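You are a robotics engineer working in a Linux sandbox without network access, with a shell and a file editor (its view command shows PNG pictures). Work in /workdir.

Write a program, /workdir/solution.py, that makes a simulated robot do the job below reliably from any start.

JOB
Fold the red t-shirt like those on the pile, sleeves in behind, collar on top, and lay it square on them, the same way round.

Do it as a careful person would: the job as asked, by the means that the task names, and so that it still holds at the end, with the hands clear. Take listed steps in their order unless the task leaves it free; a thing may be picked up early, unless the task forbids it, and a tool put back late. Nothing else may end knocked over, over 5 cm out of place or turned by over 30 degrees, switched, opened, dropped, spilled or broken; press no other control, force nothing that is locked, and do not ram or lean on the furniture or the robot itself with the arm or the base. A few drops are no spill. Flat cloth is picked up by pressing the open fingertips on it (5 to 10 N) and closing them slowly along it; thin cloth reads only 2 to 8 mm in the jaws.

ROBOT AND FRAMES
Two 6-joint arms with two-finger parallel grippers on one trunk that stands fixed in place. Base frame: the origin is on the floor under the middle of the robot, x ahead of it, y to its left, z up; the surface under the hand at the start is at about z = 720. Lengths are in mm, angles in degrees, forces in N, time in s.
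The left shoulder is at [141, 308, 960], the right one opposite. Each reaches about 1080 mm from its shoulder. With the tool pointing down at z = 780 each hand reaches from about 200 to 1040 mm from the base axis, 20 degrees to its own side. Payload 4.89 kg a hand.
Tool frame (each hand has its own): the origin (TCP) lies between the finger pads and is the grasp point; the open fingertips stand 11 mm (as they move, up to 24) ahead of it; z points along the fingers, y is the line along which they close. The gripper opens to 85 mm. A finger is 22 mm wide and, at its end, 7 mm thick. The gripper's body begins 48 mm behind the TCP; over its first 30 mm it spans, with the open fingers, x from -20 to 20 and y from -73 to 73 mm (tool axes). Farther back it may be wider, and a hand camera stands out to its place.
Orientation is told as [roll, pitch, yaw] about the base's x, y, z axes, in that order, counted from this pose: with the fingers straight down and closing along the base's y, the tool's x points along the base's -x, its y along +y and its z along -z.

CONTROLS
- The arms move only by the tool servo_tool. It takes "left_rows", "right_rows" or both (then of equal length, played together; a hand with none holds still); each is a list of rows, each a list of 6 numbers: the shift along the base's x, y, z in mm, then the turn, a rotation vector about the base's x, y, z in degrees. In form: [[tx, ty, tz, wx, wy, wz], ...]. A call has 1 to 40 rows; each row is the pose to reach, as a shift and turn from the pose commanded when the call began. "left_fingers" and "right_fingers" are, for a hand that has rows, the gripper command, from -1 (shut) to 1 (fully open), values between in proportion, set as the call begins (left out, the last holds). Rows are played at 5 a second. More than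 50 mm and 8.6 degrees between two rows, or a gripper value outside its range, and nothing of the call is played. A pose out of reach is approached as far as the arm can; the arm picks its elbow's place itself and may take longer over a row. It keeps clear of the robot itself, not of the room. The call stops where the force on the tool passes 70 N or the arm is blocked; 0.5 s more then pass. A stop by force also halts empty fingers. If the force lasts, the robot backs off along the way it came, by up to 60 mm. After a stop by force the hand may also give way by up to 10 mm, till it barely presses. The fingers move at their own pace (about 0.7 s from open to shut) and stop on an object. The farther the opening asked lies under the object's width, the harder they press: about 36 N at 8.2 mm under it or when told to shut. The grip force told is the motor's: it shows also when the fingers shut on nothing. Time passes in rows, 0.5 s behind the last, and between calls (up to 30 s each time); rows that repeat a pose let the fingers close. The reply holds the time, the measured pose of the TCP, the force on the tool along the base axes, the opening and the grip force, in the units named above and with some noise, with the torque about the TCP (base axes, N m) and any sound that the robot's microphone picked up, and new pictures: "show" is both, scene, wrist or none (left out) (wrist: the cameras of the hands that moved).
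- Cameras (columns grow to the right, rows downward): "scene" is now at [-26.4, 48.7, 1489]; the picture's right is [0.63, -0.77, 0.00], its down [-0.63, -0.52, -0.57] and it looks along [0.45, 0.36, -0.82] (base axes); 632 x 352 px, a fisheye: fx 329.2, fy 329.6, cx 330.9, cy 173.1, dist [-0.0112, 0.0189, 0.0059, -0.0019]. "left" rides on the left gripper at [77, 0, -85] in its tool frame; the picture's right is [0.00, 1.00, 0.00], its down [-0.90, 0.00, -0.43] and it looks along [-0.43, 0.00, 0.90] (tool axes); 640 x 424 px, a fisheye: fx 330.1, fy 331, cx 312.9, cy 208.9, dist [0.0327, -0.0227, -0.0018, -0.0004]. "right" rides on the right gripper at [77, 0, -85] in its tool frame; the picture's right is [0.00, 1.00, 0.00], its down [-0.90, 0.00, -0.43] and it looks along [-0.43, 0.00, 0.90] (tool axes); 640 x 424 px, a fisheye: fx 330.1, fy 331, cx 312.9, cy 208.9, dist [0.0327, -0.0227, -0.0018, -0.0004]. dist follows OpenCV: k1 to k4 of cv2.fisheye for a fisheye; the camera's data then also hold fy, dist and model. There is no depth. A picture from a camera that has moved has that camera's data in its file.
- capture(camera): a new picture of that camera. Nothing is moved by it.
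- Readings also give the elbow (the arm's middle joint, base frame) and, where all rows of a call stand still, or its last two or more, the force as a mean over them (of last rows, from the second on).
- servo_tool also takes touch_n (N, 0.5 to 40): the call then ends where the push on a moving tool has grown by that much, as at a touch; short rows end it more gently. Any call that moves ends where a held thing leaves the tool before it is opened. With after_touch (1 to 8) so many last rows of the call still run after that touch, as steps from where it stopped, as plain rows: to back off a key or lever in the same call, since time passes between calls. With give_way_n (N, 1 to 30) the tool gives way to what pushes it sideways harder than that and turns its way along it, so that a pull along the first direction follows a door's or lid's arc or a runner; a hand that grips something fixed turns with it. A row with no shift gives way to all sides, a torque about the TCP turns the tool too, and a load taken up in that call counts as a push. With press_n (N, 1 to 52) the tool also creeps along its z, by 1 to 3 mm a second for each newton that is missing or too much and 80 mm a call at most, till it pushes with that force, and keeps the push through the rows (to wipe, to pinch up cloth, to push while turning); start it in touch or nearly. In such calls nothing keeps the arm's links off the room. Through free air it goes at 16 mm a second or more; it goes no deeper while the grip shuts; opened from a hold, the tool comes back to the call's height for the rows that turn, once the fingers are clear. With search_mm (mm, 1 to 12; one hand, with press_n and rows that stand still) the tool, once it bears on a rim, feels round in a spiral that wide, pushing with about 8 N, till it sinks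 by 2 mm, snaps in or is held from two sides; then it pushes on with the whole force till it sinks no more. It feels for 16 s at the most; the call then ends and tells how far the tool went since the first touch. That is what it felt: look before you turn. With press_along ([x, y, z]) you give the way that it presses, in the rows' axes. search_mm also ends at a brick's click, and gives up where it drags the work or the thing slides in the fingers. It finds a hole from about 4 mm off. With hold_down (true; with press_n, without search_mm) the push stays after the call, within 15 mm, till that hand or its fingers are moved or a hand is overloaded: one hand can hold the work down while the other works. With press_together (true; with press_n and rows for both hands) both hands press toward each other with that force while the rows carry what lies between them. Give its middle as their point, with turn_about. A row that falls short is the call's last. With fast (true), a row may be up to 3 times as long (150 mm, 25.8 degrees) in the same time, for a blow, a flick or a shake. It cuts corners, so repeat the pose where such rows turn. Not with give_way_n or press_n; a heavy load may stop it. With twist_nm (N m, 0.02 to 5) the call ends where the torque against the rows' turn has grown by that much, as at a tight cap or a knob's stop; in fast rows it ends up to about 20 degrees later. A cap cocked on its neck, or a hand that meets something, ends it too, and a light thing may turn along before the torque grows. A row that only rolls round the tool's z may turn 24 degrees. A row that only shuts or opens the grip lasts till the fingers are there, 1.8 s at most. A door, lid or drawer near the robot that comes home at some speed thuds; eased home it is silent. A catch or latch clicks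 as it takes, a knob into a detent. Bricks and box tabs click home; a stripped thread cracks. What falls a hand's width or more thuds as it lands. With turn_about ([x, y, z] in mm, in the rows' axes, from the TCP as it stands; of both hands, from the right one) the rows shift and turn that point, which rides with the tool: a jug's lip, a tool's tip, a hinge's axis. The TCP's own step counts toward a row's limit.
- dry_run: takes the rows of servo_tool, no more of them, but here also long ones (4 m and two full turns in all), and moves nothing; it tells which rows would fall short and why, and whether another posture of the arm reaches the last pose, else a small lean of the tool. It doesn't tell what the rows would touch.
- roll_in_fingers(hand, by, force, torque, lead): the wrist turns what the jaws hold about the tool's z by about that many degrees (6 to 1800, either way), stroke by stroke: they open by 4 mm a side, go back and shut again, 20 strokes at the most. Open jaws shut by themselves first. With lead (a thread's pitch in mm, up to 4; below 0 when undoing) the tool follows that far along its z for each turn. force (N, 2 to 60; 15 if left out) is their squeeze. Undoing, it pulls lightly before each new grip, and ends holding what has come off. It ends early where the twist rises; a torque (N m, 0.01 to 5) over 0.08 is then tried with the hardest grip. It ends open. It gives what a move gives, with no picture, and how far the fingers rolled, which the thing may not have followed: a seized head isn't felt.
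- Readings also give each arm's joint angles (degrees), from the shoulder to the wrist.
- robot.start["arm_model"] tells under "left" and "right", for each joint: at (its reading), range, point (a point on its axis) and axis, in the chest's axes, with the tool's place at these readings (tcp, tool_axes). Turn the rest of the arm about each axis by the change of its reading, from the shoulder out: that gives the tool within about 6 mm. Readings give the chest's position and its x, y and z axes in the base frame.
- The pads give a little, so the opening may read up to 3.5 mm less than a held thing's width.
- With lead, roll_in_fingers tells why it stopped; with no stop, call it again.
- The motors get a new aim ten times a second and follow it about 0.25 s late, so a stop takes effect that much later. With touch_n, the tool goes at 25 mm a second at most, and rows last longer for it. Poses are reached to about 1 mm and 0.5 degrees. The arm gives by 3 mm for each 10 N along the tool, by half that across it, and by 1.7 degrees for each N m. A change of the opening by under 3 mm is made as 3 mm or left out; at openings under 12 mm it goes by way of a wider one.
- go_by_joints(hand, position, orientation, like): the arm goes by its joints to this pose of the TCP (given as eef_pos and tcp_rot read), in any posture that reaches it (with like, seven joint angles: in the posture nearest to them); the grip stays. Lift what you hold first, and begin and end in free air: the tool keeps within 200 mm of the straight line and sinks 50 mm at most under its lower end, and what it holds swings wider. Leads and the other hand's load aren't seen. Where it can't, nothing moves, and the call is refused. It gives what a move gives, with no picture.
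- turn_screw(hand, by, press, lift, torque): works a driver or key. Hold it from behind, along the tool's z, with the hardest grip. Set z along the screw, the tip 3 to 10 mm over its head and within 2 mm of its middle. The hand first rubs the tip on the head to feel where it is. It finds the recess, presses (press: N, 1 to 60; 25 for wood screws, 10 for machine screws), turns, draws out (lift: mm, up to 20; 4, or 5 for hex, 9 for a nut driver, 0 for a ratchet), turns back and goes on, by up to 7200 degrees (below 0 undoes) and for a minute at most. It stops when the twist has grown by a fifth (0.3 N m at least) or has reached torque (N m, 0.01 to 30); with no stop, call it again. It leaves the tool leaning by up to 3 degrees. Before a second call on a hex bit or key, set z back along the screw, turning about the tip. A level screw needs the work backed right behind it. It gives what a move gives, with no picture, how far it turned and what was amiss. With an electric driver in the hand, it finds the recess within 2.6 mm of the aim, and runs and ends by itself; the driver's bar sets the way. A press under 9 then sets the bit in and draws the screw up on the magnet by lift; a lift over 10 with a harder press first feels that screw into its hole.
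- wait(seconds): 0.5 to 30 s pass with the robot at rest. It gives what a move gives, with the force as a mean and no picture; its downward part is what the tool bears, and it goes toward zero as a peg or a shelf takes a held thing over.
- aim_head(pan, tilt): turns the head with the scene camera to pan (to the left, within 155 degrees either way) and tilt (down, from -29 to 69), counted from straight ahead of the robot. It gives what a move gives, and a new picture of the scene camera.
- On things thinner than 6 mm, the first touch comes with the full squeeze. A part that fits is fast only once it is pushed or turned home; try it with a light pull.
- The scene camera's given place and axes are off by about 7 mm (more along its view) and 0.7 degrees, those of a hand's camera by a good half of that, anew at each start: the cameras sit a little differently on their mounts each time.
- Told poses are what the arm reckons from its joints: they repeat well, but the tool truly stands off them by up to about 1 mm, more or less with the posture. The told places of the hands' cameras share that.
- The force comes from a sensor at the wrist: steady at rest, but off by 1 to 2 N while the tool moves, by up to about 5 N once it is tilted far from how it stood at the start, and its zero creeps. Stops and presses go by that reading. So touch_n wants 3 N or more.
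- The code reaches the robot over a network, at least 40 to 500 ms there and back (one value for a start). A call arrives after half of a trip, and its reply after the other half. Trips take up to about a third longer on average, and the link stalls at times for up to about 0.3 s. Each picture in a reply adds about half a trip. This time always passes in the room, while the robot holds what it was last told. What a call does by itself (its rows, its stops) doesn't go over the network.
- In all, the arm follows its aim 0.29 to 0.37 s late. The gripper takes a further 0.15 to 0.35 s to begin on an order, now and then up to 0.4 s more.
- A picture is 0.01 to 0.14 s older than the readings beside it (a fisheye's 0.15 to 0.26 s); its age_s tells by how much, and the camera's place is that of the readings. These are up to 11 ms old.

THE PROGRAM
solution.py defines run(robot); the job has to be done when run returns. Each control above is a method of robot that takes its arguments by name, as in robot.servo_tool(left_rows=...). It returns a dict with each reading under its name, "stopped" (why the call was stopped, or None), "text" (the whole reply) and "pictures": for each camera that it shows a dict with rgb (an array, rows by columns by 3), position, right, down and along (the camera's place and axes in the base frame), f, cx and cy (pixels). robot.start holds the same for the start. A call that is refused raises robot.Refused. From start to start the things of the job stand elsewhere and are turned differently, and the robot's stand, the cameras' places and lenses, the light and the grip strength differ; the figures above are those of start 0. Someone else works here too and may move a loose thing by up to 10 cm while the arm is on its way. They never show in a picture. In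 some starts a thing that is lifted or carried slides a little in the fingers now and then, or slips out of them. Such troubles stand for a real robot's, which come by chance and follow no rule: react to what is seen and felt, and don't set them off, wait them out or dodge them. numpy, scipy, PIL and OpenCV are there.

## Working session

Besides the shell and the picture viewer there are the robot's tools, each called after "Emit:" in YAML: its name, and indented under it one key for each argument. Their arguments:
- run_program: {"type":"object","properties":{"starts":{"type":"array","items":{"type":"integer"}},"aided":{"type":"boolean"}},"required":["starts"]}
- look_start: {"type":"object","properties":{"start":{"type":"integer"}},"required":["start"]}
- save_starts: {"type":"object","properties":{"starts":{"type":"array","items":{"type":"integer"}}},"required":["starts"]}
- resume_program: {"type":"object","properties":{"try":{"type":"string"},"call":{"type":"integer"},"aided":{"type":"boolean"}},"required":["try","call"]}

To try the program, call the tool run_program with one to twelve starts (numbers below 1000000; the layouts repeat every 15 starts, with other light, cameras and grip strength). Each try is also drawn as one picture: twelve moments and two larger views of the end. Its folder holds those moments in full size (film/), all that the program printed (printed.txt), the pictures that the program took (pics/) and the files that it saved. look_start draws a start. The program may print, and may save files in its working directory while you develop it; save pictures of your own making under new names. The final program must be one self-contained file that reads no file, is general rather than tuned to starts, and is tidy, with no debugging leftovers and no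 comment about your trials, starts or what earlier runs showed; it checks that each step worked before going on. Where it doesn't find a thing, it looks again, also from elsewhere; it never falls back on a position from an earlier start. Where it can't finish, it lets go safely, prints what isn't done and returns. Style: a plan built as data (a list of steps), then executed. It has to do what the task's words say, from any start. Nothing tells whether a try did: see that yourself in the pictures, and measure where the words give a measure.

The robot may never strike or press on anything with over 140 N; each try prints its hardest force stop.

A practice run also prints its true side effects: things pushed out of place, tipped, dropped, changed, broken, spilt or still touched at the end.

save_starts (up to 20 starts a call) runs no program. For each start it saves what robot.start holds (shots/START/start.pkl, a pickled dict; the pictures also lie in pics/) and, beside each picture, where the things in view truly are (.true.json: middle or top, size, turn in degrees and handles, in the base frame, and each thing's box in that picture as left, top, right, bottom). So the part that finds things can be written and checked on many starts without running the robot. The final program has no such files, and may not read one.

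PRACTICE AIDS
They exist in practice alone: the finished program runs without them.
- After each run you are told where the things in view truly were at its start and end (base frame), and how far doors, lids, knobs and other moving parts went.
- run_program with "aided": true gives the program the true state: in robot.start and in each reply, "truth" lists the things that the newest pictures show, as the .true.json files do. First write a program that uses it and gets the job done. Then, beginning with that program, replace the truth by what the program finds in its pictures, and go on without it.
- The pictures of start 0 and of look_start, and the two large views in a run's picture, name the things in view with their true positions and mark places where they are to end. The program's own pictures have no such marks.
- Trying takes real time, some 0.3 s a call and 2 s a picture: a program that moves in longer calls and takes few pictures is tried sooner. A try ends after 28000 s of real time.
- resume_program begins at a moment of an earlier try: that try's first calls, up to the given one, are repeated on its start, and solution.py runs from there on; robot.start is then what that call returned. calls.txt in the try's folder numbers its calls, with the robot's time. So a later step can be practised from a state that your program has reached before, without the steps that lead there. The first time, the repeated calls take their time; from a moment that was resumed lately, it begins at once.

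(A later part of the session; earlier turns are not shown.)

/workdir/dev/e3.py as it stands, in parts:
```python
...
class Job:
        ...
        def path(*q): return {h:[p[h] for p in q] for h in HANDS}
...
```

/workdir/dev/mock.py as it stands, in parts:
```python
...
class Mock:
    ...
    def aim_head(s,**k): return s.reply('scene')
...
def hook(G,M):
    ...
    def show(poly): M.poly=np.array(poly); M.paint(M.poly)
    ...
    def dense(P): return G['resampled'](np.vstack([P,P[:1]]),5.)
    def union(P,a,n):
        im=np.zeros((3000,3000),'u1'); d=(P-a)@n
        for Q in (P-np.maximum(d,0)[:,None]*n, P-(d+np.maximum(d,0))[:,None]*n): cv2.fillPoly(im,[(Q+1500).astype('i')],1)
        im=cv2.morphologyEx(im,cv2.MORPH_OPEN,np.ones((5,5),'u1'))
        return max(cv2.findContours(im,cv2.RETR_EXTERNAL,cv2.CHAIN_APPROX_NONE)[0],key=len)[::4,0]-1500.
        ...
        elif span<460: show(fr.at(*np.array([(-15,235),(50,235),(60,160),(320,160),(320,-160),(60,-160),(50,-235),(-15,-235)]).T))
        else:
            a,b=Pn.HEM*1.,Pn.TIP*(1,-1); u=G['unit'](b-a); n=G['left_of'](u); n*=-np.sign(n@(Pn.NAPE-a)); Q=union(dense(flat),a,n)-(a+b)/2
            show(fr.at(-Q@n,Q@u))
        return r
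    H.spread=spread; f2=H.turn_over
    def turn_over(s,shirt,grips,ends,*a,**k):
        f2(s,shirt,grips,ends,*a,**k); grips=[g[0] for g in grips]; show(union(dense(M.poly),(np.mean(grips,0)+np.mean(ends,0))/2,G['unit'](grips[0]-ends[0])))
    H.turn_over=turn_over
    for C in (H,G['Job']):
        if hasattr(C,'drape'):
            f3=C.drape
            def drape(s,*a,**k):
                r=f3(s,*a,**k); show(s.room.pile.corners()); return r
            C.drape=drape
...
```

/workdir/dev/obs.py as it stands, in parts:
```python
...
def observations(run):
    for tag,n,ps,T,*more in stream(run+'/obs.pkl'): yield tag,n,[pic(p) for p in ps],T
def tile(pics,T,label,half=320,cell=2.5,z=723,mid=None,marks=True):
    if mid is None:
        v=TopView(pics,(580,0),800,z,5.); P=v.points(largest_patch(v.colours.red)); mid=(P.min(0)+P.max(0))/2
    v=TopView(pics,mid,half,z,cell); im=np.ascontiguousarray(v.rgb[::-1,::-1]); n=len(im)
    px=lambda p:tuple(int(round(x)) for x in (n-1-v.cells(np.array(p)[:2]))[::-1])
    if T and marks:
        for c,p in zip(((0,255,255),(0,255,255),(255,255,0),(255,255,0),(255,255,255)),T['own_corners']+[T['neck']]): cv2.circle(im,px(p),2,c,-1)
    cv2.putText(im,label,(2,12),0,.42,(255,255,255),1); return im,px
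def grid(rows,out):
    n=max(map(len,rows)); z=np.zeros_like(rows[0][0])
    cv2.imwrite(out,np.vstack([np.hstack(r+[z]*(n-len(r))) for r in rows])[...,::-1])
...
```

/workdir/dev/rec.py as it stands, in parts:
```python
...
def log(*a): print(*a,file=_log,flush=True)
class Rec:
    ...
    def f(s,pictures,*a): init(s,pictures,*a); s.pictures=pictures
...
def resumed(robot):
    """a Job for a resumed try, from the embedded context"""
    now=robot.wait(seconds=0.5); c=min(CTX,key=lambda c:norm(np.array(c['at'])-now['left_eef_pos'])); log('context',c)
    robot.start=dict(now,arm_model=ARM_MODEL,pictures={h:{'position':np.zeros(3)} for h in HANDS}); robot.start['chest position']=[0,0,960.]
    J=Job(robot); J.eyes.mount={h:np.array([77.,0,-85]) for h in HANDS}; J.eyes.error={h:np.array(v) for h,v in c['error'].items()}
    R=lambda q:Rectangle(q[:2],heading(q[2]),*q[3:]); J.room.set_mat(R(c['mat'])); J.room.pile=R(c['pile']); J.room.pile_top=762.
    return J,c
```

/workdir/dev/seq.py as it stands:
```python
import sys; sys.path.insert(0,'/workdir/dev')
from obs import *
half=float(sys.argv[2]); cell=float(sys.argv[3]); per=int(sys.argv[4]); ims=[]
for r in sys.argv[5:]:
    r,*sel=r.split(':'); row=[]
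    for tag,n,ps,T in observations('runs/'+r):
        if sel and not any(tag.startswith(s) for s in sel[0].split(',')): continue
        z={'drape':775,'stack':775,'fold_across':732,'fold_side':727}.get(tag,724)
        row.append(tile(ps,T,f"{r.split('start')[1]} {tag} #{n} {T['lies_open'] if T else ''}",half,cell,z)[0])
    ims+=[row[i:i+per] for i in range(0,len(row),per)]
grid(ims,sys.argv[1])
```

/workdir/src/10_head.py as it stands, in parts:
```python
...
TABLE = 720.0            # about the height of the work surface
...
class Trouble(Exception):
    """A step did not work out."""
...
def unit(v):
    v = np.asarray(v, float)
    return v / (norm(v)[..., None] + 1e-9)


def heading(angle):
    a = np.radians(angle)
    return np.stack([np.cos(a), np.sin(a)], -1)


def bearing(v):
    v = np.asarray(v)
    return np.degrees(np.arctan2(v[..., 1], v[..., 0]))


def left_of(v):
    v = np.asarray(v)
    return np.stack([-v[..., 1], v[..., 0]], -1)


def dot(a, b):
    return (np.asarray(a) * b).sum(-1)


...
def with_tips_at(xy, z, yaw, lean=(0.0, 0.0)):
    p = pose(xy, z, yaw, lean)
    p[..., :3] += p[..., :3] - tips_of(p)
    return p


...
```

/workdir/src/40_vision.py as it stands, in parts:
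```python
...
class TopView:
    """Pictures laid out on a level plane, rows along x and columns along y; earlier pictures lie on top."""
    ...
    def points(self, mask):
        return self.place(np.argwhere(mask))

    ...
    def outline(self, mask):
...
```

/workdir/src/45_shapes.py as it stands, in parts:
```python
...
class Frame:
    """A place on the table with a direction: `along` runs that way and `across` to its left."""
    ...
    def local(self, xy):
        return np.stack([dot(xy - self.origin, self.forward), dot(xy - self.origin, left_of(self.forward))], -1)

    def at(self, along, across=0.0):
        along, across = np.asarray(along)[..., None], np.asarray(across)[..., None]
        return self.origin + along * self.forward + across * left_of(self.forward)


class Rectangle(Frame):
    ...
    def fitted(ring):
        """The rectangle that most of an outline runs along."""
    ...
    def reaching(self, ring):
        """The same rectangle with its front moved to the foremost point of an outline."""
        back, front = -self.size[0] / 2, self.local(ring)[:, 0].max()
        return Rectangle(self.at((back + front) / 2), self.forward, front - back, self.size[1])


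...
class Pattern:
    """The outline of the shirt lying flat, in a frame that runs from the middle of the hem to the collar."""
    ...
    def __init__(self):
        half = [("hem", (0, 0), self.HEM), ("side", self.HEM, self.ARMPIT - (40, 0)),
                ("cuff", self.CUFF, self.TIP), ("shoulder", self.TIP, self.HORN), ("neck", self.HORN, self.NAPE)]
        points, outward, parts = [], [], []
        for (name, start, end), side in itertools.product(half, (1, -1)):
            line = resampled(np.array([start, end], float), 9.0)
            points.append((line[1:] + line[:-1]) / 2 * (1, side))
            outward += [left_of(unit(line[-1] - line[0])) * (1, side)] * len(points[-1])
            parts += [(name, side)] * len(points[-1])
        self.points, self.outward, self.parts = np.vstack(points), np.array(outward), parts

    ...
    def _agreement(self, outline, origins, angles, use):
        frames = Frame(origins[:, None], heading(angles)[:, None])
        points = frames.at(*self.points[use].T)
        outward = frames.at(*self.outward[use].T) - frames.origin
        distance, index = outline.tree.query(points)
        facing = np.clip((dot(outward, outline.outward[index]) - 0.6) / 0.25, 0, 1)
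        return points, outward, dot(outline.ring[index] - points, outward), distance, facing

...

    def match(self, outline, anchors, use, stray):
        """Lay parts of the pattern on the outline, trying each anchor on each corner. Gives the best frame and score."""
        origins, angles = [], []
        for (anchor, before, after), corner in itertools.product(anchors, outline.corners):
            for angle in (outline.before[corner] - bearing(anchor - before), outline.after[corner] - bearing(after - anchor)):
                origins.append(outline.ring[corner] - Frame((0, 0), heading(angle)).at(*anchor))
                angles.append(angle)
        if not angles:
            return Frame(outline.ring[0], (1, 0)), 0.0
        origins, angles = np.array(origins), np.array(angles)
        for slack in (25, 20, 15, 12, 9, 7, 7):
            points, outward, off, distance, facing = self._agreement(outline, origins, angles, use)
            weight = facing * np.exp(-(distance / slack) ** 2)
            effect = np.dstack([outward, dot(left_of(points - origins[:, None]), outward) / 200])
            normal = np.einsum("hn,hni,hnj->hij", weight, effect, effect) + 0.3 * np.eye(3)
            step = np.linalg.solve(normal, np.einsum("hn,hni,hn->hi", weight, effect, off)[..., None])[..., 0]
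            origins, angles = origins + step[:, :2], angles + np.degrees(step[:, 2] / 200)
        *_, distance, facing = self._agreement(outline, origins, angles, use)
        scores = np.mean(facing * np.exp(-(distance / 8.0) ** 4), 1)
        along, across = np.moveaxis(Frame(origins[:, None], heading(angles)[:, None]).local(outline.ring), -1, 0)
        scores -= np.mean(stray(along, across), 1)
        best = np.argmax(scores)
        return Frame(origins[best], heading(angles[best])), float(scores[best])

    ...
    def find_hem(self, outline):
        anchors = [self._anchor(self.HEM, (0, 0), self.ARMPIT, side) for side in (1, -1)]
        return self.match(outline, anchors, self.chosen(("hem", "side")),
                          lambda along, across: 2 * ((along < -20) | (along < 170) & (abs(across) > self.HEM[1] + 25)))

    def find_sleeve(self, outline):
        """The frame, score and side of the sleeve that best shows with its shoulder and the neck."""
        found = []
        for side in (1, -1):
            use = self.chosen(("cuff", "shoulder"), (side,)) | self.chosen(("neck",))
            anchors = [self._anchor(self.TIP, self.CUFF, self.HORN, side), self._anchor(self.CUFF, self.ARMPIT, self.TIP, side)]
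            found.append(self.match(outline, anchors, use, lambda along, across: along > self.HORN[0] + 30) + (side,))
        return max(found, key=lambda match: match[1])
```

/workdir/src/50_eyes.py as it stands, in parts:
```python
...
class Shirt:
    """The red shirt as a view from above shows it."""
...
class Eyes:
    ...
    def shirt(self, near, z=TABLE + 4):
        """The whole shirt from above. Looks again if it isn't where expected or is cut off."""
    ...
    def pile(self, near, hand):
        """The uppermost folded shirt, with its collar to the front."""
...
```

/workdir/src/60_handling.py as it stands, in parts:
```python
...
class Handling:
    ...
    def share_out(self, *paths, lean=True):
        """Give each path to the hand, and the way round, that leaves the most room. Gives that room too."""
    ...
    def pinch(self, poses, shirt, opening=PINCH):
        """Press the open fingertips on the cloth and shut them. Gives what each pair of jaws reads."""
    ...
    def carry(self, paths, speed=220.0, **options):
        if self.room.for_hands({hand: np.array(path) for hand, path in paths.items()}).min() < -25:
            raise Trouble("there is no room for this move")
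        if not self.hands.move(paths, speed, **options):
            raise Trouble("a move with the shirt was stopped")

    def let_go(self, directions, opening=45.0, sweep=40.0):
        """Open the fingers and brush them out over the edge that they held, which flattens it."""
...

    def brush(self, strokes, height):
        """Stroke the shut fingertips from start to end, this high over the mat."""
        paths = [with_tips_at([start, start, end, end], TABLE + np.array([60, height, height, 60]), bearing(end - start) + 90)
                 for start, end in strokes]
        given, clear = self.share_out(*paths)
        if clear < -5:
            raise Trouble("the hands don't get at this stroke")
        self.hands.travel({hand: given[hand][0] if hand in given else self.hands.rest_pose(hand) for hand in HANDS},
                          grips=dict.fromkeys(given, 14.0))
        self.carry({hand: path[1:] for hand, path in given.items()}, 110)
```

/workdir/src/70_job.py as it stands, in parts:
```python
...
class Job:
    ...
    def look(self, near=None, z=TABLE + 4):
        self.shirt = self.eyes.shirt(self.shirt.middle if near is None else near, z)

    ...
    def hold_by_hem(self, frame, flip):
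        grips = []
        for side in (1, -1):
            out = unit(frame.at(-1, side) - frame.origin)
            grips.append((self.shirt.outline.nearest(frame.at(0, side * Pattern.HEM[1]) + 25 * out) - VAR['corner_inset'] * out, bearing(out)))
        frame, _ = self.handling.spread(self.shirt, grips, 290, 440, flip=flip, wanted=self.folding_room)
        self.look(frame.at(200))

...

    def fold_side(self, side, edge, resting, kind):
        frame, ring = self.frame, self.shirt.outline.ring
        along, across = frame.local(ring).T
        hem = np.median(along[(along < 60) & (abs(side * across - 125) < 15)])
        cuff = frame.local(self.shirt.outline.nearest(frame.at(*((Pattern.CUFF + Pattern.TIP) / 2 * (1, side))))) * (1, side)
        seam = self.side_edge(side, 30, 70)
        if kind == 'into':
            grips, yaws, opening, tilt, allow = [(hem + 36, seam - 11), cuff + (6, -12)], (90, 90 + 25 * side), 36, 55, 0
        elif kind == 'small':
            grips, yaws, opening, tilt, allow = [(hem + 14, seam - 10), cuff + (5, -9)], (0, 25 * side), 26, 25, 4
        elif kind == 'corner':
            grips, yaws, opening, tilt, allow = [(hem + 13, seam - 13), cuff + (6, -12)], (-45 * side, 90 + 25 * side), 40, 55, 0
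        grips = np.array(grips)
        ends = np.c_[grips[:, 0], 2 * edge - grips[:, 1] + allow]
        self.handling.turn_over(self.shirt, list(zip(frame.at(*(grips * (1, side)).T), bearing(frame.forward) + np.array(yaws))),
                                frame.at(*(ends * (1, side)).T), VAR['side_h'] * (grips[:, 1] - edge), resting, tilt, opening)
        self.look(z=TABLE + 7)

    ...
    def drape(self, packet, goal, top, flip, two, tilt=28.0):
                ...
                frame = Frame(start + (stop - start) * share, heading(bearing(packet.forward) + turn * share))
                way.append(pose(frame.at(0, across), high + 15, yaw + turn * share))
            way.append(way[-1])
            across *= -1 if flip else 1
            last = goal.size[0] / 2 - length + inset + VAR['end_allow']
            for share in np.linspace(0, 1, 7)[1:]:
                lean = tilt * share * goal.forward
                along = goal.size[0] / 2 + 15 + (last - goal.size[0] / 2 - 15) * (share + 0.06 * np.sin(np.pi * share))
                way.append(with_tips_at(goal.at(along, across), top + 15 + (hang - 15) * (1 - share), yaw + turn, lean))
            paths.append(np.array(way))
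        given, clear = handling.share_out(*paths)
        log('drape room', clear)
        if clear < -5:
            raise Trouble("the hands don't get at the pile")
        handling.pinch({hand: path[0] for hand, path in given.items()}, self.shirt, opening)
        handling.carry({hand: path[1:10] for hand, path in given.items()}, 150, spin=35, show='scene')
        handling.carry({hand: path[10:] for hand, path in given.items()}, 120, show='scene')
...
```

View /workdir/view/a.png

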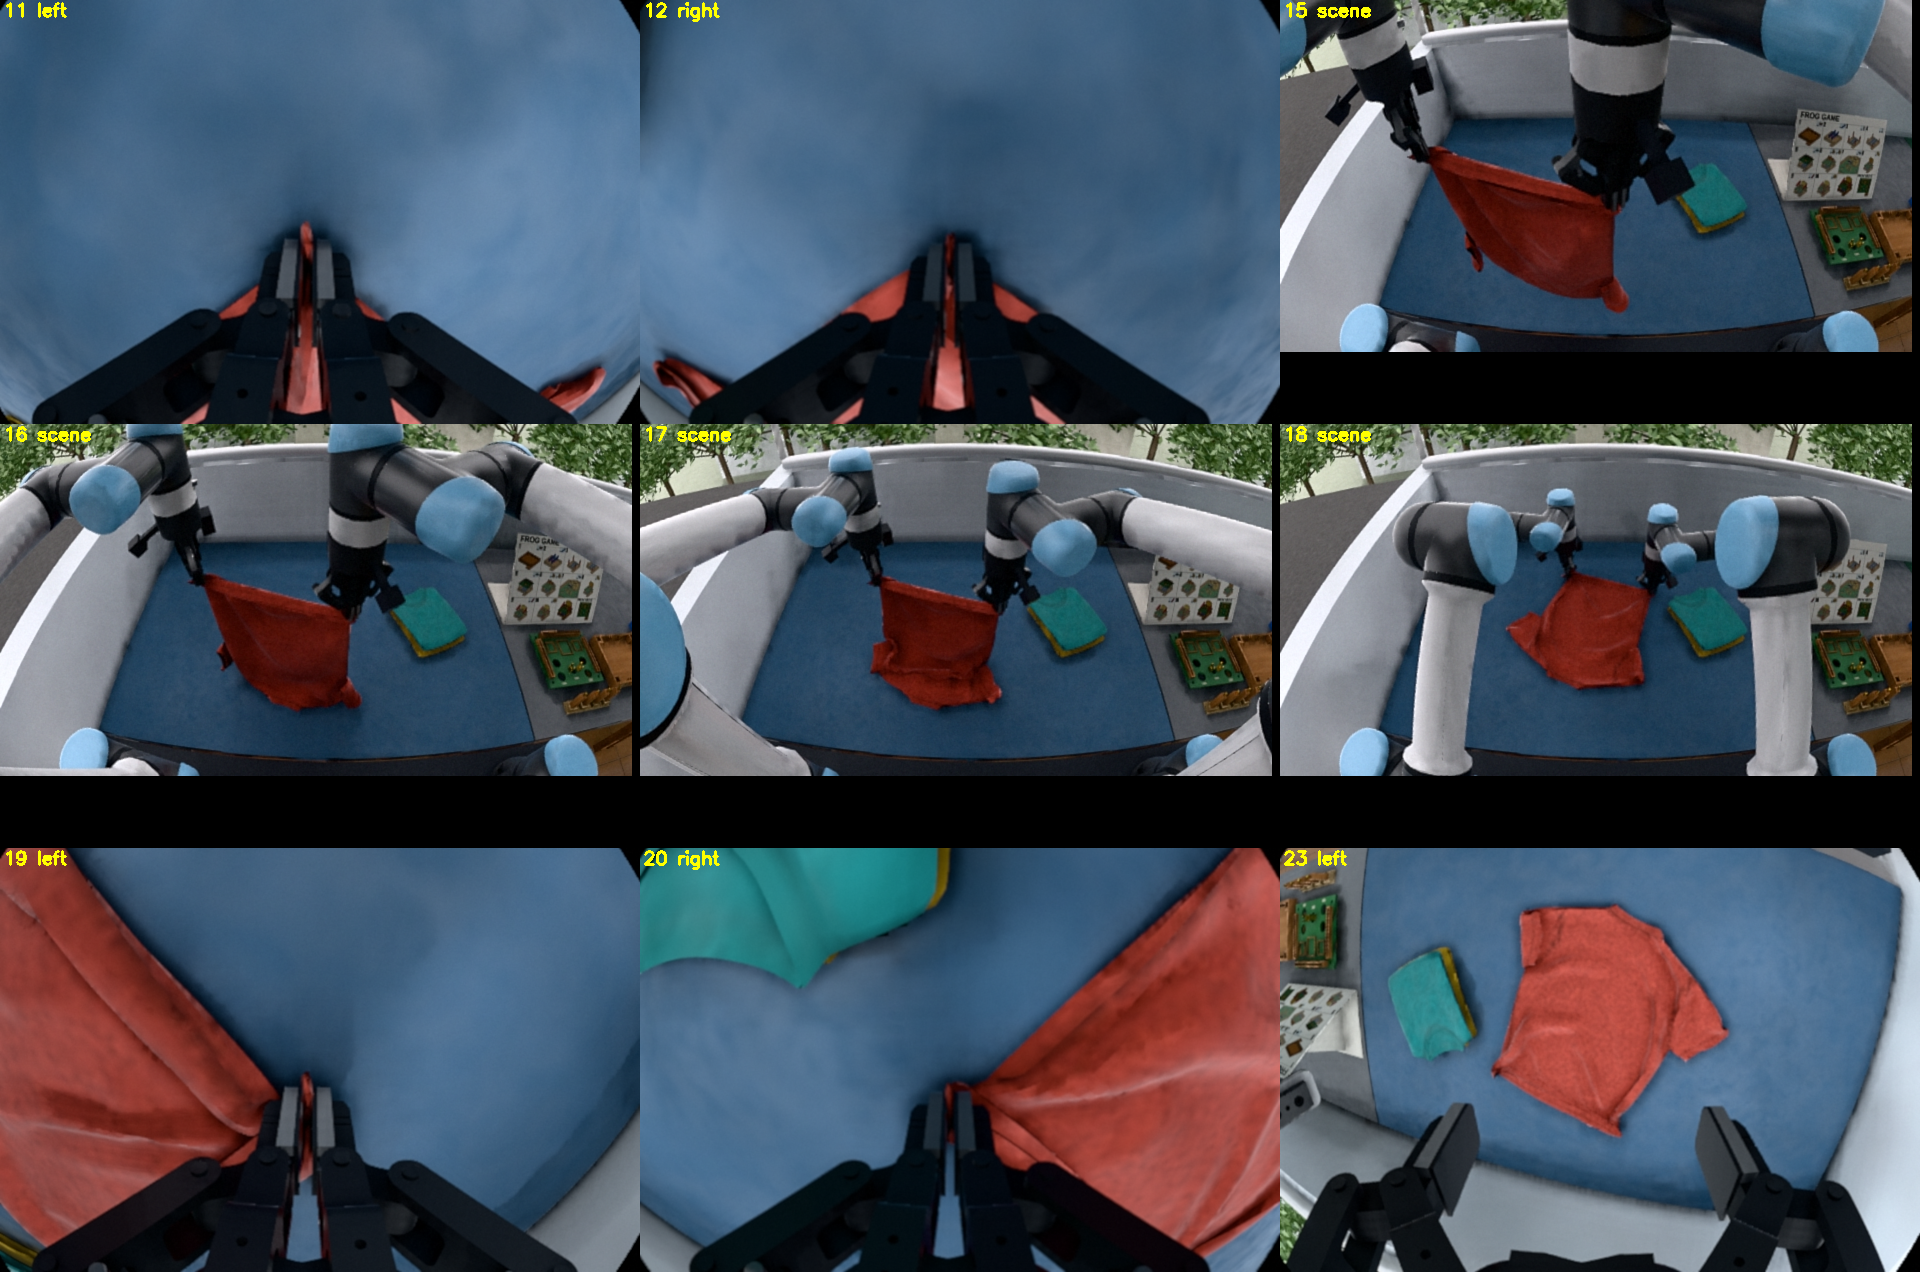

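```bash
cd /workdir && nproc && cat > dev/p1.py <<'E'
import sys; sys.path.insert(0,'/workdir/dev')
from obs import *
P=Pattern(); ims=[]
for r,k in (('008_start13',29),('008_start13',5),('006_start13',None),('007_start1',None)):
    for tag,n,ps,T in observations('runs/'+r):
        if (k and n!=k) or (not k and tag!='hold_by_hem'): continue
        im,px=tile(ps,T,f'{r} {n}',300,.9)
        v=TopView(ps,T['centre'][:2],480,724,2.); S=Shirt(v); f,sc=P.find_hem(S.outline); f2,sc2,sd=P.find_sleeve(S.outline)
        for q in f.at(*P.points.T): cv2.circle(im,px(q),1,(255,255,0),-1)
        for q in f2.at(*P.points.T): cv2.circle(im,px(q),1,(0,255,0),-1)
        print(r,n,sc,sc2,bearing(f.forward),bearing(f2.forward)); print(np.round(f2.local(S.outline.ring[S.outline.corners])).tolist()); print(np.round(f2.local(np.array(T['own_corners']+[T['neck']])[:,:2])).tolist())
        ims.append(im)
grid([ims[:2],ims[2:4]],'view/a.png')
E
python3 dev/p1.py; python3 dev/seq.py view/b.png 260 1.3 4 006_start13
```

```text
2
008_start13 29 0.6497295598849547 0.9028678559202917 163.8040212589587 160.25401887658902
[[310.0, 252.0], [241.0, 192.0], [14.0, 122.0], [46.0, -178.0], [250.0, -200.0], [328.0, -245.0], [423.0, -40.0], [425.0, 54.0]]
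[[68.0, -183.0], [21.0, 106.0], [318.0, 248.0], [340.0, -242.0], [419.0, 5.0]]
008_start13 5 0.9692237328343407 0.7289294689193708 -4.365838837036741 -154.89440509401433
[[466.0, 31.0], [262.0, 242.0], [31.0, -170.0], [319.0, -250.0]]
[[320.0, -255.0], [470.0, 27.0], [263.0, 235.0], [53.0, -174.0], [235.0, -1.0]]
006_start13 21 0.9862391293168683 0.6996788982451129 13.140619488222551 -136.74507170976435
[[474.0, 27.0], [212.0, 243.0], [67.0, 149.0], [18.0, 57.0], [12.0, -102.0], [89.0, -158.0], [322.0, -248.0]]
[[307.0, -249.0], [456.0, 36.0], [189.0, 221.0], [62.0, -118.0], [47.0, 94.0]]
006_start13 37 0.9813614645610864 0.8522741943194695 164.69737142905677 165.5529927109914
[[333.0, 204.0], [23.0, 142.0], [21.0, -171.0], [249.0, -211.0], [336.0, -245.0], [425.0, -58.0], [427.0, 40.0]]
[[40.0, -181.0], [46.0, 135.0], [340.0, 186.0], [346.0, -241.0], [420.0, -8.0]]
007_start1 21 0.9870938637180704 0.7024869883438567 -0.4497975708522141 -151.35864016381834
[[477.0, 28.0], [190.0, 217.0], [56.0, 131.0], [6.0, 37.0], [14.0, -128.0], [95.0, -158.0], [320.0, -249.0]]
[[313.0, -239.0], [476.0, 36.0], [228.0, 178.0], [54.0, -114.0], [40.0, 81.0]]
007_start1 37 0.9678765092289553 0.9410070414740689 177.76008802876544 175.67619996488438
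[[425.0, 58.0], [327.0, 242.0], [240.0, 203.0], [14.0, 153.0], [36.0, -158.0], [349.0, -182.0], [426.0, -36.0]]
[[55.0, -156.0], [37.0, 158.0], [327.0, 238.0], [336.0, -139.0], [417.0, 13.0]]
```

View /workdir/view/a.png

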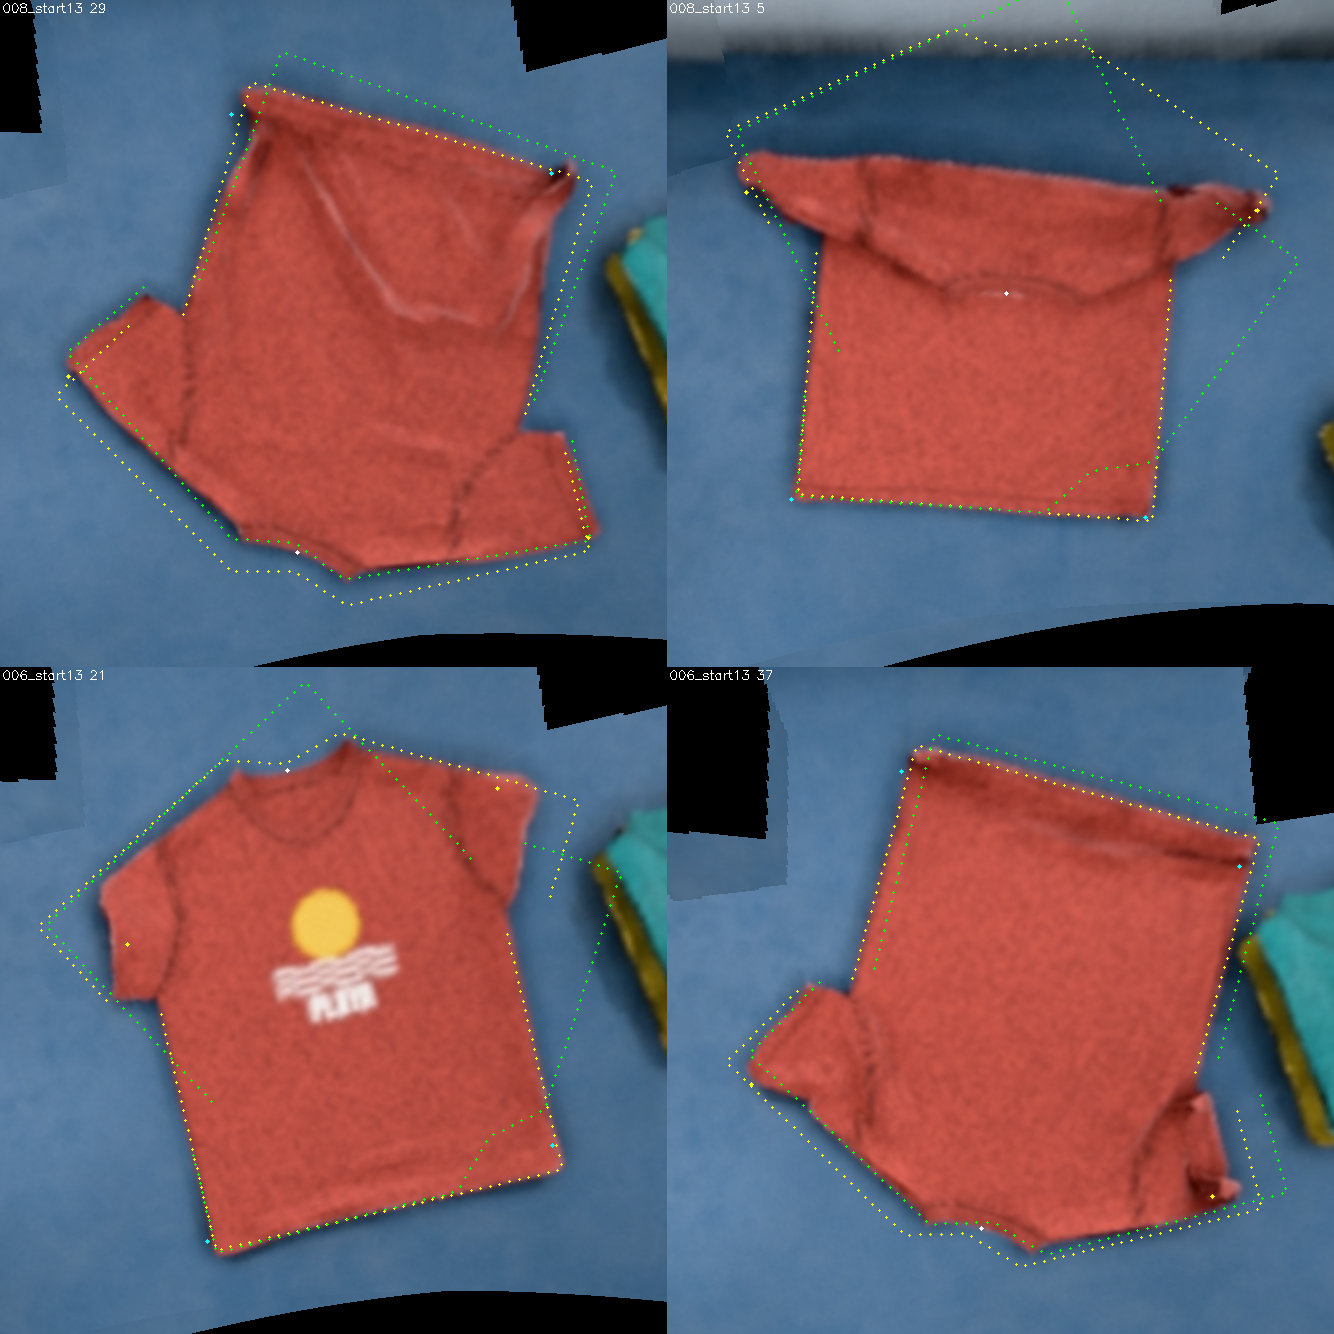

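View /workdir/view/b.png

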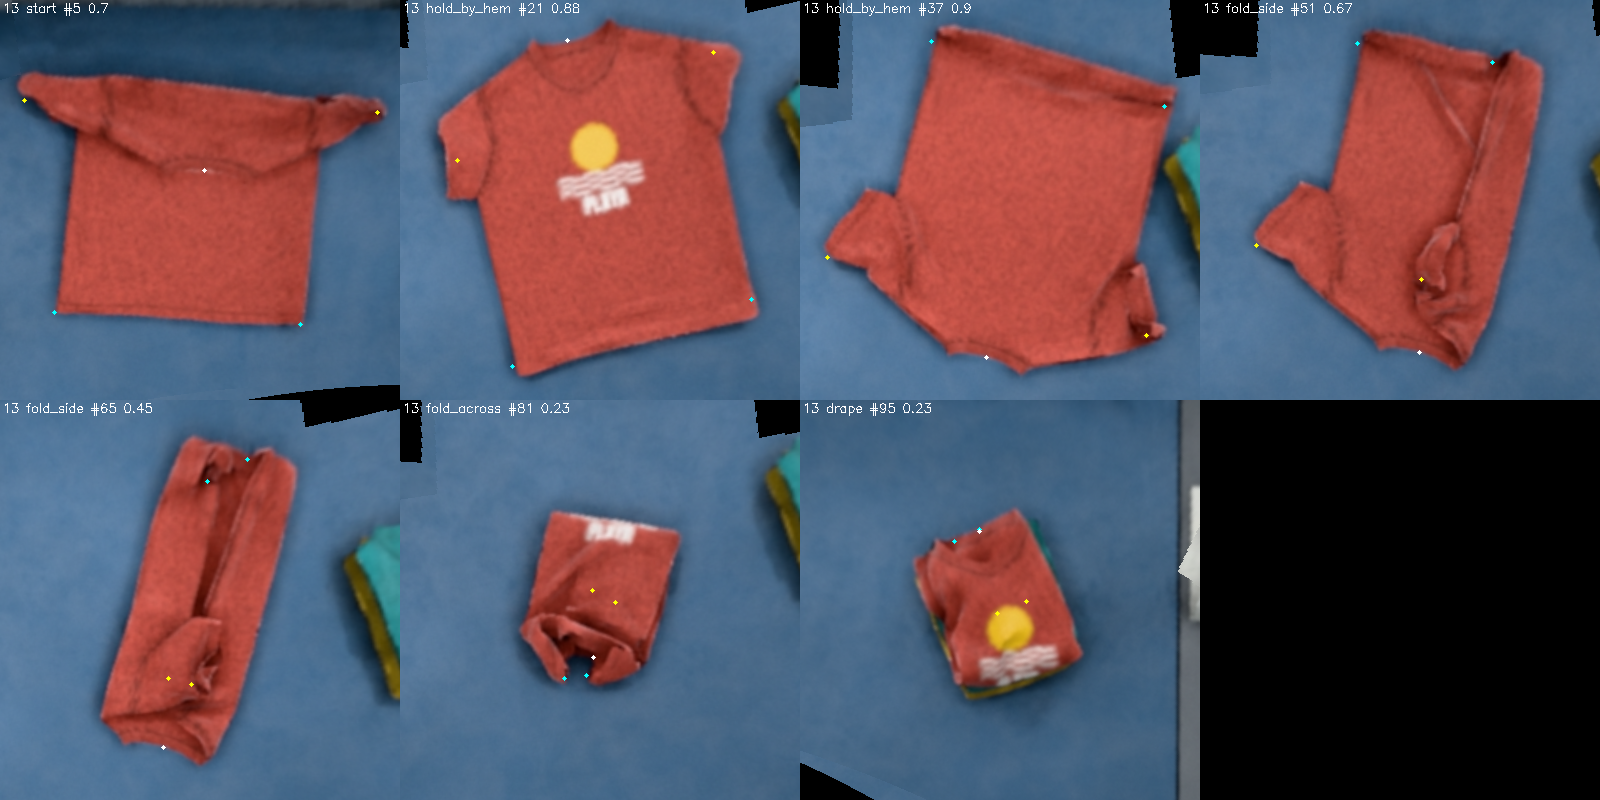

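```bash
cd /workdir && mkdir -p old && cp -r src old/src_a && python3 - <<'E'
import re
p='src/45_shapes.py'; s=open(p).read()
old=s[s.index("        origins, angles = np.array(origins), np.array(angles)\n"):s.index("        *_, distance, facing = self._agreement(outline, origins, angles, use)\n        scores")]
s=s.replace(old,"        origins, angles = self._settled(outline, np.array(origins), np.array(angles), use)\n")
s=s.replace('''    def match(self, outline''','''    def _settled(self, outline, origins, angles, use):
        for slack in (25, 25, 20, 15, 12, 9, 7, 7):
            points, outward, off, distance, facing = self._agreement(outline, origins, angles, use)
            weight = facing * np.exp(-(distance / slack) ** 2)
            centres = points.mean(1)
            effect = np.dstack([outward, dot(left_of(points - centres[:, None]), outward) / 200])
            normal = np.einsum("hn,hni,hnj->hij", weight, effect, effect) + 0.3 * np.eye(3)
            step = np.linalg.solve(normal, np.einsum("hn,hni,hn->hi", weight, effect, off)[..., None])[..., 0]
            origins = origins + step[:, :2] + left_of(origins - centres) * step[:, 2:] / 200
            angles = angles + np.degrees(step[:, 2] / 200)
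        return origins, angles

    def refit(self, outline, frame, use):
        """The frame near this one in which these parts of the pattern lie on the outline."""
        origins, angles = self._settled(outline, frame.origin[None], bearing(frame.forward)[None], use)
        return Frame(origins[0], heading(angles[0]))

    def match(self, outline''')
s=s.replace('''("cuff", self.CUFF, self.TIP), ("shoulder", self.TIP, self.HORN), ("neck", self.HORN, self.NAPE)]''',
'''("cuff", self.CUFF, self.TIP), ("sleeve", self.TIP, seam), ("shoulder", seam, self.HORN),
                ("neck", self.HORN, self.NAPE)]''')
s=s.replace('''        half = [("hem"''','''        seam = (self.TIP + self.HORN) / 2
        half = [("hem"''')
s=s.replace('self.chosen(("cuff", "shoulder"), (side,))','self.chosen(("cuff", "sleeve", "shoulder"), (side,))')
open(p,'w').write(s)

p='src/60_handling.py'; s=open(p).read()
s=s.replace('''    def brush(self''','''    def tuck(self, shirt, grips, inward, height, back, drag, resting, opening=PINCH):
        """Fold along the line through two places: lift it till the flap hangs free, and lay it down over the flap."""
        rise, fall = np.linspace(0, 1, 4), np.linspace(1, 0, 7)
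        shift = np.r_[back * rise, (back + drag) * fall - drag]
        z = TABLE + np.r_[height * rise, resting + (height - resting) * fall]
        for tilt in VAR['tilt'] * np.array([1.0, 0.6, 0.3, 0.0]):
            lean = np.outer(np.r_[0 * rise, tilt * (1 - fall)], inward)
            paths = [with_tips_at(grip + np.outer(shift, inward), z, bearing(inward) + 90, lean) for grip in grips]
            if self.share_out(*paths, lean=False)[1] > 8:
                break
        given, clear = self.share_out(*paths)
        log('tuck', tilt, clear)
        if clear < -5:
            raise Trouble("the hands don't get at this fold")
        self.pinch({hand: path[0] for hand, path in given.items()}, shirt, opening)
        self.carry({hand: path[1:5] for hand, path in given.items()}, 160, show='both')
        self.carry({hand: path[5:8] for hand, path in given.items()}, 120, show='both')
        self.carry({hand: path[8:] for hand, path in given.items()}, 120, show='scene')
        self.let_go(dict.fromkeys(given, -inward), opening=30, sweep=40)

    def brush(self''')
open(p,'w').write(s)

p='src/70_job.py'; s=open(p).read()
s=s.replace('''    def fold_side(self''','''    def refit(self, sides):
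        outline, chosen = self.shirt.outline, self.pattern.chosen
        self.frame = self.pattern.refit(outline, self.frame, chosen(("hem", "side"), sides))
        self.upper = self.pattern.refit(outline, self.frame, chosen(("shoulder", "sleeve"), sides) | chosen(("neck",)))
        log('frames', self.frame.local(self.upper.at(412)), bearing(self.upper.forward) - bearing(self.frame.forward))

    def fold_under(self, side, drag):
        grips = self.frame.at(15, side * VAR['edge']), self.upper.at(384, side * VAR['edge'])
        inward = -side * left_of(unit(grips[1] - grips[0]))
        self.handling.tuck(self.shirt, grips, inward, VAR['side_up'], VAR['side_up'] - 8, drag, 12, VAR['side_open'])
        self.frame.origin = self.frame.origin - (drag + 10) * inward
        self.look(z=TABLE + 7)

    def fold_half(self):
        ring = self.shirt.outline.ring
        strip = Rectangle.fitted(ring).facing(self.frame.forward).reaching(ring)
        log('strip', strip.size)
        grips = strip.at(strip.size[0] / 2 - VAR['half_len'], np.array([1, -1]) * max(strip.size[1] / 2 - 26, 60))
        self.handling.tuck(self.shirt, grips, strip.forward, 225, 190, 70, 22, VAR['half_open'])
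        self.look(strip.at(40), z=TABLE + 16)
        ring = self.shirt.outline.ring
        self.packet = Rectangle.fitted(ring).facing(strip.forward).reaching(ring)

    def fold_side(self''')
s=s.replace("top + 15 + (hang - 15) * (1 - share)","top + 20 + (hang - 20) * (1 - share)")
open(p,'w').write(s)

p='dev/mock.py'; s=open(p).read()
s=s.replace("    H.turn_over=turn_over\n","""    H.turn_over=turn_over; f4=H.tuck
    def tuck(s,shirt,grips,inward,*a,**k):
        f4(s,shirt,grips,inward,*a,**k); show(union(dense(M.poly),np.mean(grips,0),-inward))
    H.tuck=tuck
""")
open(p,'w').write(s)
E
cat > dev/x2.py <<'E'
VAR=dict(edge=97,side_up=160,side_open=40,half_open=56,half_len=232,tilt=28,inset=22,opening=60,end_allow=8,corner_inset=18,brush_z=8,show=None)
def run(robot):
    robot=Rec(robot); J,c=resumed(robot); VAR.update(c['var']); robot.aim_head(pan=0,tilt=48)
    J.look(np.array(c['near']))
    f,sc=J.pattern.find_hem(J.shirt.outline); log('hem',sc); J.hold_by_hem(f,False)
    J.frame,sc=J.pattern.find_hem(J.shirt.outline); log('hem',sc); J.refit((1,-1))
    J.fold_under(1,25); J.refit((-1,)); J.fold_under(-1,0); J.fold_half(); log('packet',J.packet.size)
    J.drape(J.packet,J.room.pile,762,False,False); J.look(J.room.pile.origin,z=775)
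    print('done',robot.t)
E
python3 dev/build.py dev/x2.py 005_start13:72 && python3 dev/mock.py 13:0 && grep -v '^#\|^CTX' /tmp/mock/log13.txt | cut -c1-150
```

```text
start 13:0
   tight -25 63.69999999999999 {'left': (-25, [779.0, -6.0, 843.0, 15.0, -7.0, 27.0]), 'right': (120, [427.0, -101.0, 843.0, 15.0, -7.0, 27.0])}
done 110.5
context {'at': [648.0, 204.0, 1220.1], 'error': {'left': [-1.45121722, 0.68171159], 'right': [4.35886104, 0.02655998]}, 'mat': [591.0, 42.0, 89.869497
OBS start 5 [811. 110.] area 144492.0 print 0.0 {'centre': [600.0, 145.0, 746.0], 'top_z': 793.0, 'own_corners': [[619.0, 140.0, 721.0], [578.0, 193.0
hem 0.9934178835464804
>> hold_by_hem False 
OBS hold_by_hem 17 [566.2 118.8] area 144656.0 print 0.0 {'centre': [600.0, 145.0, 746.0], 'top_z': 793.0, 'own_corners': [[619.0, 140.0, 721.0], [578
hem 0.9954582475984394
frames [410.3  -0.6] -0.16862812181151554
>> fold_under 1 25 
tuck 28.0 30.598022369479537
OBS fold_under 31 [573.2  55.8] area 111212.0 print 0.0 {'centre': [600.0, 145.0, 746.0], 'top_z': 793.0, 'own_corners': [[619.0, 140.0, 721.0], [578.
frames [407.9   0.3] 0.03496543302168931
>> fold_under -1 0 
tuck 28.0 15.81956112320654
OBS fold_under 43 [574.2  87.8] area 79892.0 print 0.0 {'centre': [600.0, 145.0, 746.0], 'top_z': 793.0, 'own_corners': [[619.0, 140.0, 721.0], [578.0
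>> fold_half 
strip [423.4 189.8]
tuck 28.0 17.841270508653622
OBS fold_half 55 [662.7 114.5] area 41892.0 print 0.0 {'centre': [600.0, 145.0, 746.0], 'top_z': 793.0, 'own_corners': [[619.0, 140.0, 721.0], [578.0,
packet [227.5 187. ]
>> drape 762 False False 
drape room 16.15462290008429
OBS drape 65 [ 586. -301.] area 31620.0 print 0.0 {'centre': [600.0, 145.0, 746.0], 'top_z': 793.0, 'own_corners': [[619.0, 140.0, 721.0], [578.0, 193
```

```bash
cd /workdir && python3 - <<'E'
p='src/60_handling.py'; s=open(p).read()
s=s.replace('''        shift = np.r_[back * rise, (back + drag) * fall - drag]
        z = TABLE + np.r_[height * rise, resting + (height - resting) * fall]''','''        shift = np.r_[back * rise, (back + drag) * fall - drag, -drag - 40]
        z = TABLE + np.r_[height * rise, resting + (height - resting) * fall, 90]''')
s=s.replace("np.r_[0 * rise, tilt * (1 - fall)]","np.r_[0 * rise, tilt * (1 - fall), tilt]")
s=s.replace("path[8:] for hand, path in given.items()}, 120, show='scene')\n        self.let_go(dict","path[8:-1] for hand, path in given.items()}, 120, show='scene')\n        self.let_go(dict")
open(p,'w').write(s)
E
python3 dev/build.py dev/x2.py 005_start13:72 && python3 dev/mock.py 13:0 && grep '^tuck' /tmp/mock/log13.txt
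```

```text
start 13:0
done 105.3
tuck 16.8 37.125815911749896
tuck 16.8 19.468412142730585
tuck 28.0 17.292096733642637
```

Emit:
resume_program:
  try: "005_start13"
  call: 74
  aided: true

```text
start 13: the program ran to its end; ended at 287 s after 63 calls; force stops 0; side effects: none; picture: runs/009_start13/film.png
truly, at the start (base frame, mm): red t-shirt middle [600.0, 145.0, 746.0], its own corners (two of the hem, then the upper outer ends) [[619.0, 140.0, 721.0], [578.0, 193.0, 721.0], [551.0, 226.0, 725.0], [675.0, 80.0, 721.0]], the middle of its top edge [585.0, 259.0, 721.0], 24% lying open; folded teal t-shirt middle [605.0, -297.0, 751.0], turned -66.0 degrees; folded yellow t-shirt middle [602.0, -296.0, 730.0], turned -68.0 degrees
truly, at the end (base frame, mm): red t-shirt middle [589.0, -301.0, 783.0], its own corners (two of the hem, then the upper outer ends) [[649.0, -230.0, 768.0], [667.0, -359.0, 766.0], [658.0, -273.0, 764.0], [642.0, -289.0, 765.0]], the middle of its top edge [690.0, -289.0, 769.0], 25% lying open
done 286.7
```

```bash
cd /workdir; cut -c1-250 runs/009_start13/log.txt | grep -v '^CTX' | grep -v 'n=1  \|touch\|left=1.0' ; python3 dev/seq.py view/a.png 280 1.1 3 009_start13
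```

```text
#1 [1] t=144.2 n=0 seconds=0.5 
context {'at': [648.0, 204.0, 1220.1], 'error': {'left': [-1.45121722, 0.68171159], 'right': [4.35886104, 0.02655998]}, 'mat': [591.0, 42.0, 89.86949721791152, 1196.0, 797.0], 'pile': [605.0, -297.0, 24.0, 216, 175], 'near': [776.0, 111.0], 'var': {}
#2 [3] t=145.5 n=0 pan=0 tilt=48 
OBS start 5 [737. 103.] area 104540.0 print 0.0 {'centre': [776.0, 111.0, 726.0], 'top_z': 749.0, 'own_corners': [[588.0, 293.0, 722.0], [572.0, -26.0, 728.0], [848.0, -127.0, 737.0], [864.0, 333.0, 723.0]], 'lies_open': 0.7, 'neck': [773.0, 99.0, 72
hem 0.9692237495585737
>> hold_by_hem False 
#6 [11] t=151.5 n=7 left=-0.06 right=-0.06  |l 603 275 811.2 r 0 0 -49 F -0 -0 0 w40.3 |r 589 -13 811.2 r 0 0 41 F 1 -1 -0 w40.3
#10 [57] t=162.1 n=1 left=-1.0 right=-1.0  |l 602 274 746.3 r -0 -0 -49 F -2 -3 5 w3.6 |r 588 -12 746.4 r -0 -0 41 F 0 2 4 w3.1
#11 [81] t=165.8 n=14   |l 842 310 1219.1 r 5 -11 -32 F -1 -1 -1 w3.6 |r 904 31 1211.9 r -29 -40 70 F 0 0 -1 w2.9
#13 [115] t=171.8 n=17   |l 354 181 750.2 r 0 -0 -31 F -0 -1 -0 w3.6 |r 428 -97 749.8 r -0 -0 58 F 1 1 0 w2.9
#14 [128] t=174.9 n=9 left=0.06 right=0.06  |l 315 171 839.4 r 0 -0 -31 F -1 -1 -1 w44.9 |r 390 -108 839.8 r -0 -0 58 F 0 -0 -0 w45.6
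OBS hold_by_hem 17 [570.2  91.8] area 135176.0 print 6664.0 {'centre': [592.0, 88.0, 725.0], 'top_z': 748.0, 'own_corners': [[330.0, 189.0, 728.0], [414.0, -113.0, 730.0], [766.0, -54.0, 723.0], [636.0, 263.0, 721.0]], 'lies_open': 0.9, 'neck': [782.
hem 0.8016761013210206
frames [410.9  -9.2] 0.558112663584545
>> fold_under 1 25 
tuck 28.0 9.303642124626577
#18 [140] t=181.1 n=7 right=-0.06 left=-0.06  |l 726 214 810.7 r 0 -0 14 F -1 -0 -0 w40.3 |r 369 126 810.8 r 0 0 13 F 0 -0 -0 w40.3
#22 [229] t=192.6 n=1 right=-1.0 left=-1.0  |l 727 214 746.5 r -0 0 14 F -1 -0 4 w3.6 |r 368 126 746.6 r 0 -0 13 F 0 -1 4 w4.1
#23 [257] t=194.9 n=8 show=both  |l 760 65 903.2 r 0 0 14 F -1 0 -1 w3.6 |r 404 -22 904.1 r 0 0 14 F 0 -0 -0 w4.1
#24 [285] t=197.9 n=6 show=both  |l 738 156 829.1 r -14 0 14 F -1 -0 -1 w3.6 |r 384 70 830.6 r -14 -0 14 F 1 -1 -0 w4.1
#25 [305] t=200.1 n=6 show=scene  |l 716 248 752.3 r -28 -0 14 F -1 -1 -1 w3.6 |r 360 161 754.1 r -28 0 14 F 1 -0 -0 w3.6
#26 [318] t=203.4 n=9 right=-0.29 left=-0.29  |l 707 287 843.0 r -28 -0 14 F -2 -1 -1 w29.5 |r 351 200 844.0 r -28 0 14 F 0 -1 -0 w29.5
OBS fold_under 29 [571.2  86.8] area 106228.0 print 6360.0 {'centre': [592.0, 95.0, 726.0], 'top_z': 749.0, 'own_corners': [[349.0, 102.0, 722.0], [408.0, -75.0, 731.0], [763.0, -54.0, 725.0], [698.0, 108.0, 721.0]], 'lies_open': 0.72, 'neck': [773.0
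frames [400.7   5.5] 7.458864296516085
>> fold_under -1 0 
tuck 16.8 29.799534679748263
#30 [329] t=209.4 n=8 right=-0.06 left=-0.06  |l 770 66 810.1 r 0 0 12 F -1 -0 -0 w40.1 |r 409 -11 812.0 r -0 0 12 F 0 -0 0 w40.3
#34 [404] t=220.2 n=1 right=-1.0 left=-1.0  |l 770 64 746.3 r -0 -0 12 F -1 0 4 w4.1 |r 409 -9 746.6 r 0 0 12 F 0 -0 5 w3.6
#35 [425] t=222.6 n=8 show=both  |l 739 214 903.1 r -0 -0 12 F -1 -1 -1 w3.6 |r 376 138 904.1 r 0 0 12 F 1 -0 -0 w3.6
#36 [439] t=224.5 n=5 show=both  |l 755 136 829.0 r 8 0 12 F -0 0 -0 w3.6 |r 392 60 830.1 r 8 0 12 F 1 0 -0 w3.6
#37 [453] t=226.5 n=5 show=scene  |l 771 58 755.0 r 17 -0 12 F -1 -0 1 w3.6 |r 408 -18 755.1 r 17 0 12 F -0 0 0 w3.6
#38 [471] t=229.5 n=9 right=-0.29 left=-0.29  |l 780 19 844.0 r 17 0 12 F -1 0 -0 w29.5 |r 417 -57 844.8 r 17 -0 12 F 1 0 -0 w30.5
OBS fold_under 41 [570.2 103.8] area 80852.0 print 6520.0 {'centre': [589.0, 114.0, 727.0], 'top_z': 742.0, 'own_corners': [[353.0, 91.0, 722.0], [388.0, 21.0, 721.0], [714.0, 178.0, 726.0], [699.0, 100.0, 721.0]], 'lies_open': 0.54, 'neck': [777.0, 
>> fold_half 
strip [429.7 187.8]
tuck 28.0 15.784081671528583
#42 [481] t=235.6 n=8 left=0.32 right=0.32  |l 545 170 808.1 r -0 0 -77 F -1 -0 1 w56.4 |r 577 38 807.8 r 0 0 104 F 1 0 1 w55.9
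#46 [625] t=246.2 n=1 left=-1.0 right=-1.0  |l 546 169 748.3 r 0 -0 -77 F -0 0 9 w6.7 |r 578 38 748.2 r 0 -0 104 F 0 -1 11 w6.7
#47 [665] t=249.2 n=11 show=both  |l 730 214 968.4 r 0 -0 -77 F -0 0 -1 w6.7 |r 759 80 968.2 r -4 -2 104 F 0 -0 -1 w6.5
#48 [696] t=251.7 n=8 show=both  |l 598 183 867.1 r 14 0 -77 F -1 -1 0 w6.7 |r 629 50 866.5 r -14 0 104 F 0 -0 -0 w6.5
#49 [733] t=254.3 n=8 show=scene  |l 466 151 762.7 r 28 0 -77 F 0 -1 0 w6.7 |r 498 19 762.6 r -28 -0 103 F -0 -0 -0 w6.5
#50 [758] t=257.3 n=9 left=-0.29 right=-0.29  |l 427 142 853.1 r 28 0 -77 F -1 -2 -1 w29.5 |r 458 9 852.6 r -28 -0 103 F 0 -1 -0 w30.5
OBS fold_half 53 [581.6 111.1] area 44676.0 print 6384.0 {'centre': [569.0, 112.0, 733.0], 'top_z': 754.0, 'own_corners': [[638.0, 180.0, 723.0], [643.0, 69.0, 729.0], [628.0, 151.0, 733.0], [619.0, 105.0, 727.0]], 'lies_open': 0.31, 'neck': [686.0, 
packet [235.9 194.5]
>> drape 762 False False 
drape room 20.04451839989747
#54 [770] t=264.1 n=8 left=0.41  |l 491 89 808.3 r 0 0 -77 F -0 -0 -0 w60.0 |r 488 -450 1220.0 r 0 -0 -4 F 0 -0 0 w85.2
#57 [827] t=270.8 n=1 left=-1.0  |l 493 89 747.6 r 1 -0 -77 F -1 -1 12 w5.5
#58 [879] t=276.3 n=24 show=scene  |l 711 -241 1009.4 r 7 -19 -68 F -1 -0 -1 w5.3
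#59 [914] t=279.7 n=13 show=scene  |l 505 -342 802.2 r 28 -0 -66 F -1 -1 0 w5.3
#60 [938] t=283.7 n=9 left=0.41  |l 464 -360 892.4 r 28 -0 -66 F -1 -2 -1 w60.5
OBS drape 63 [ 595. -292.] area 35272.0 print 3728.0 {'centre': [589.0, -301.0, 783.0], 'top_z': 813.0, 'own_corners': [[649.0, -230.0, 768.0], [667.0, -359.0, 766.0], [658.0, -273.0, 764.0], [642.0, -289.0, 765.0]], 'lies_open': 0.25, 'neck': [690.0
```

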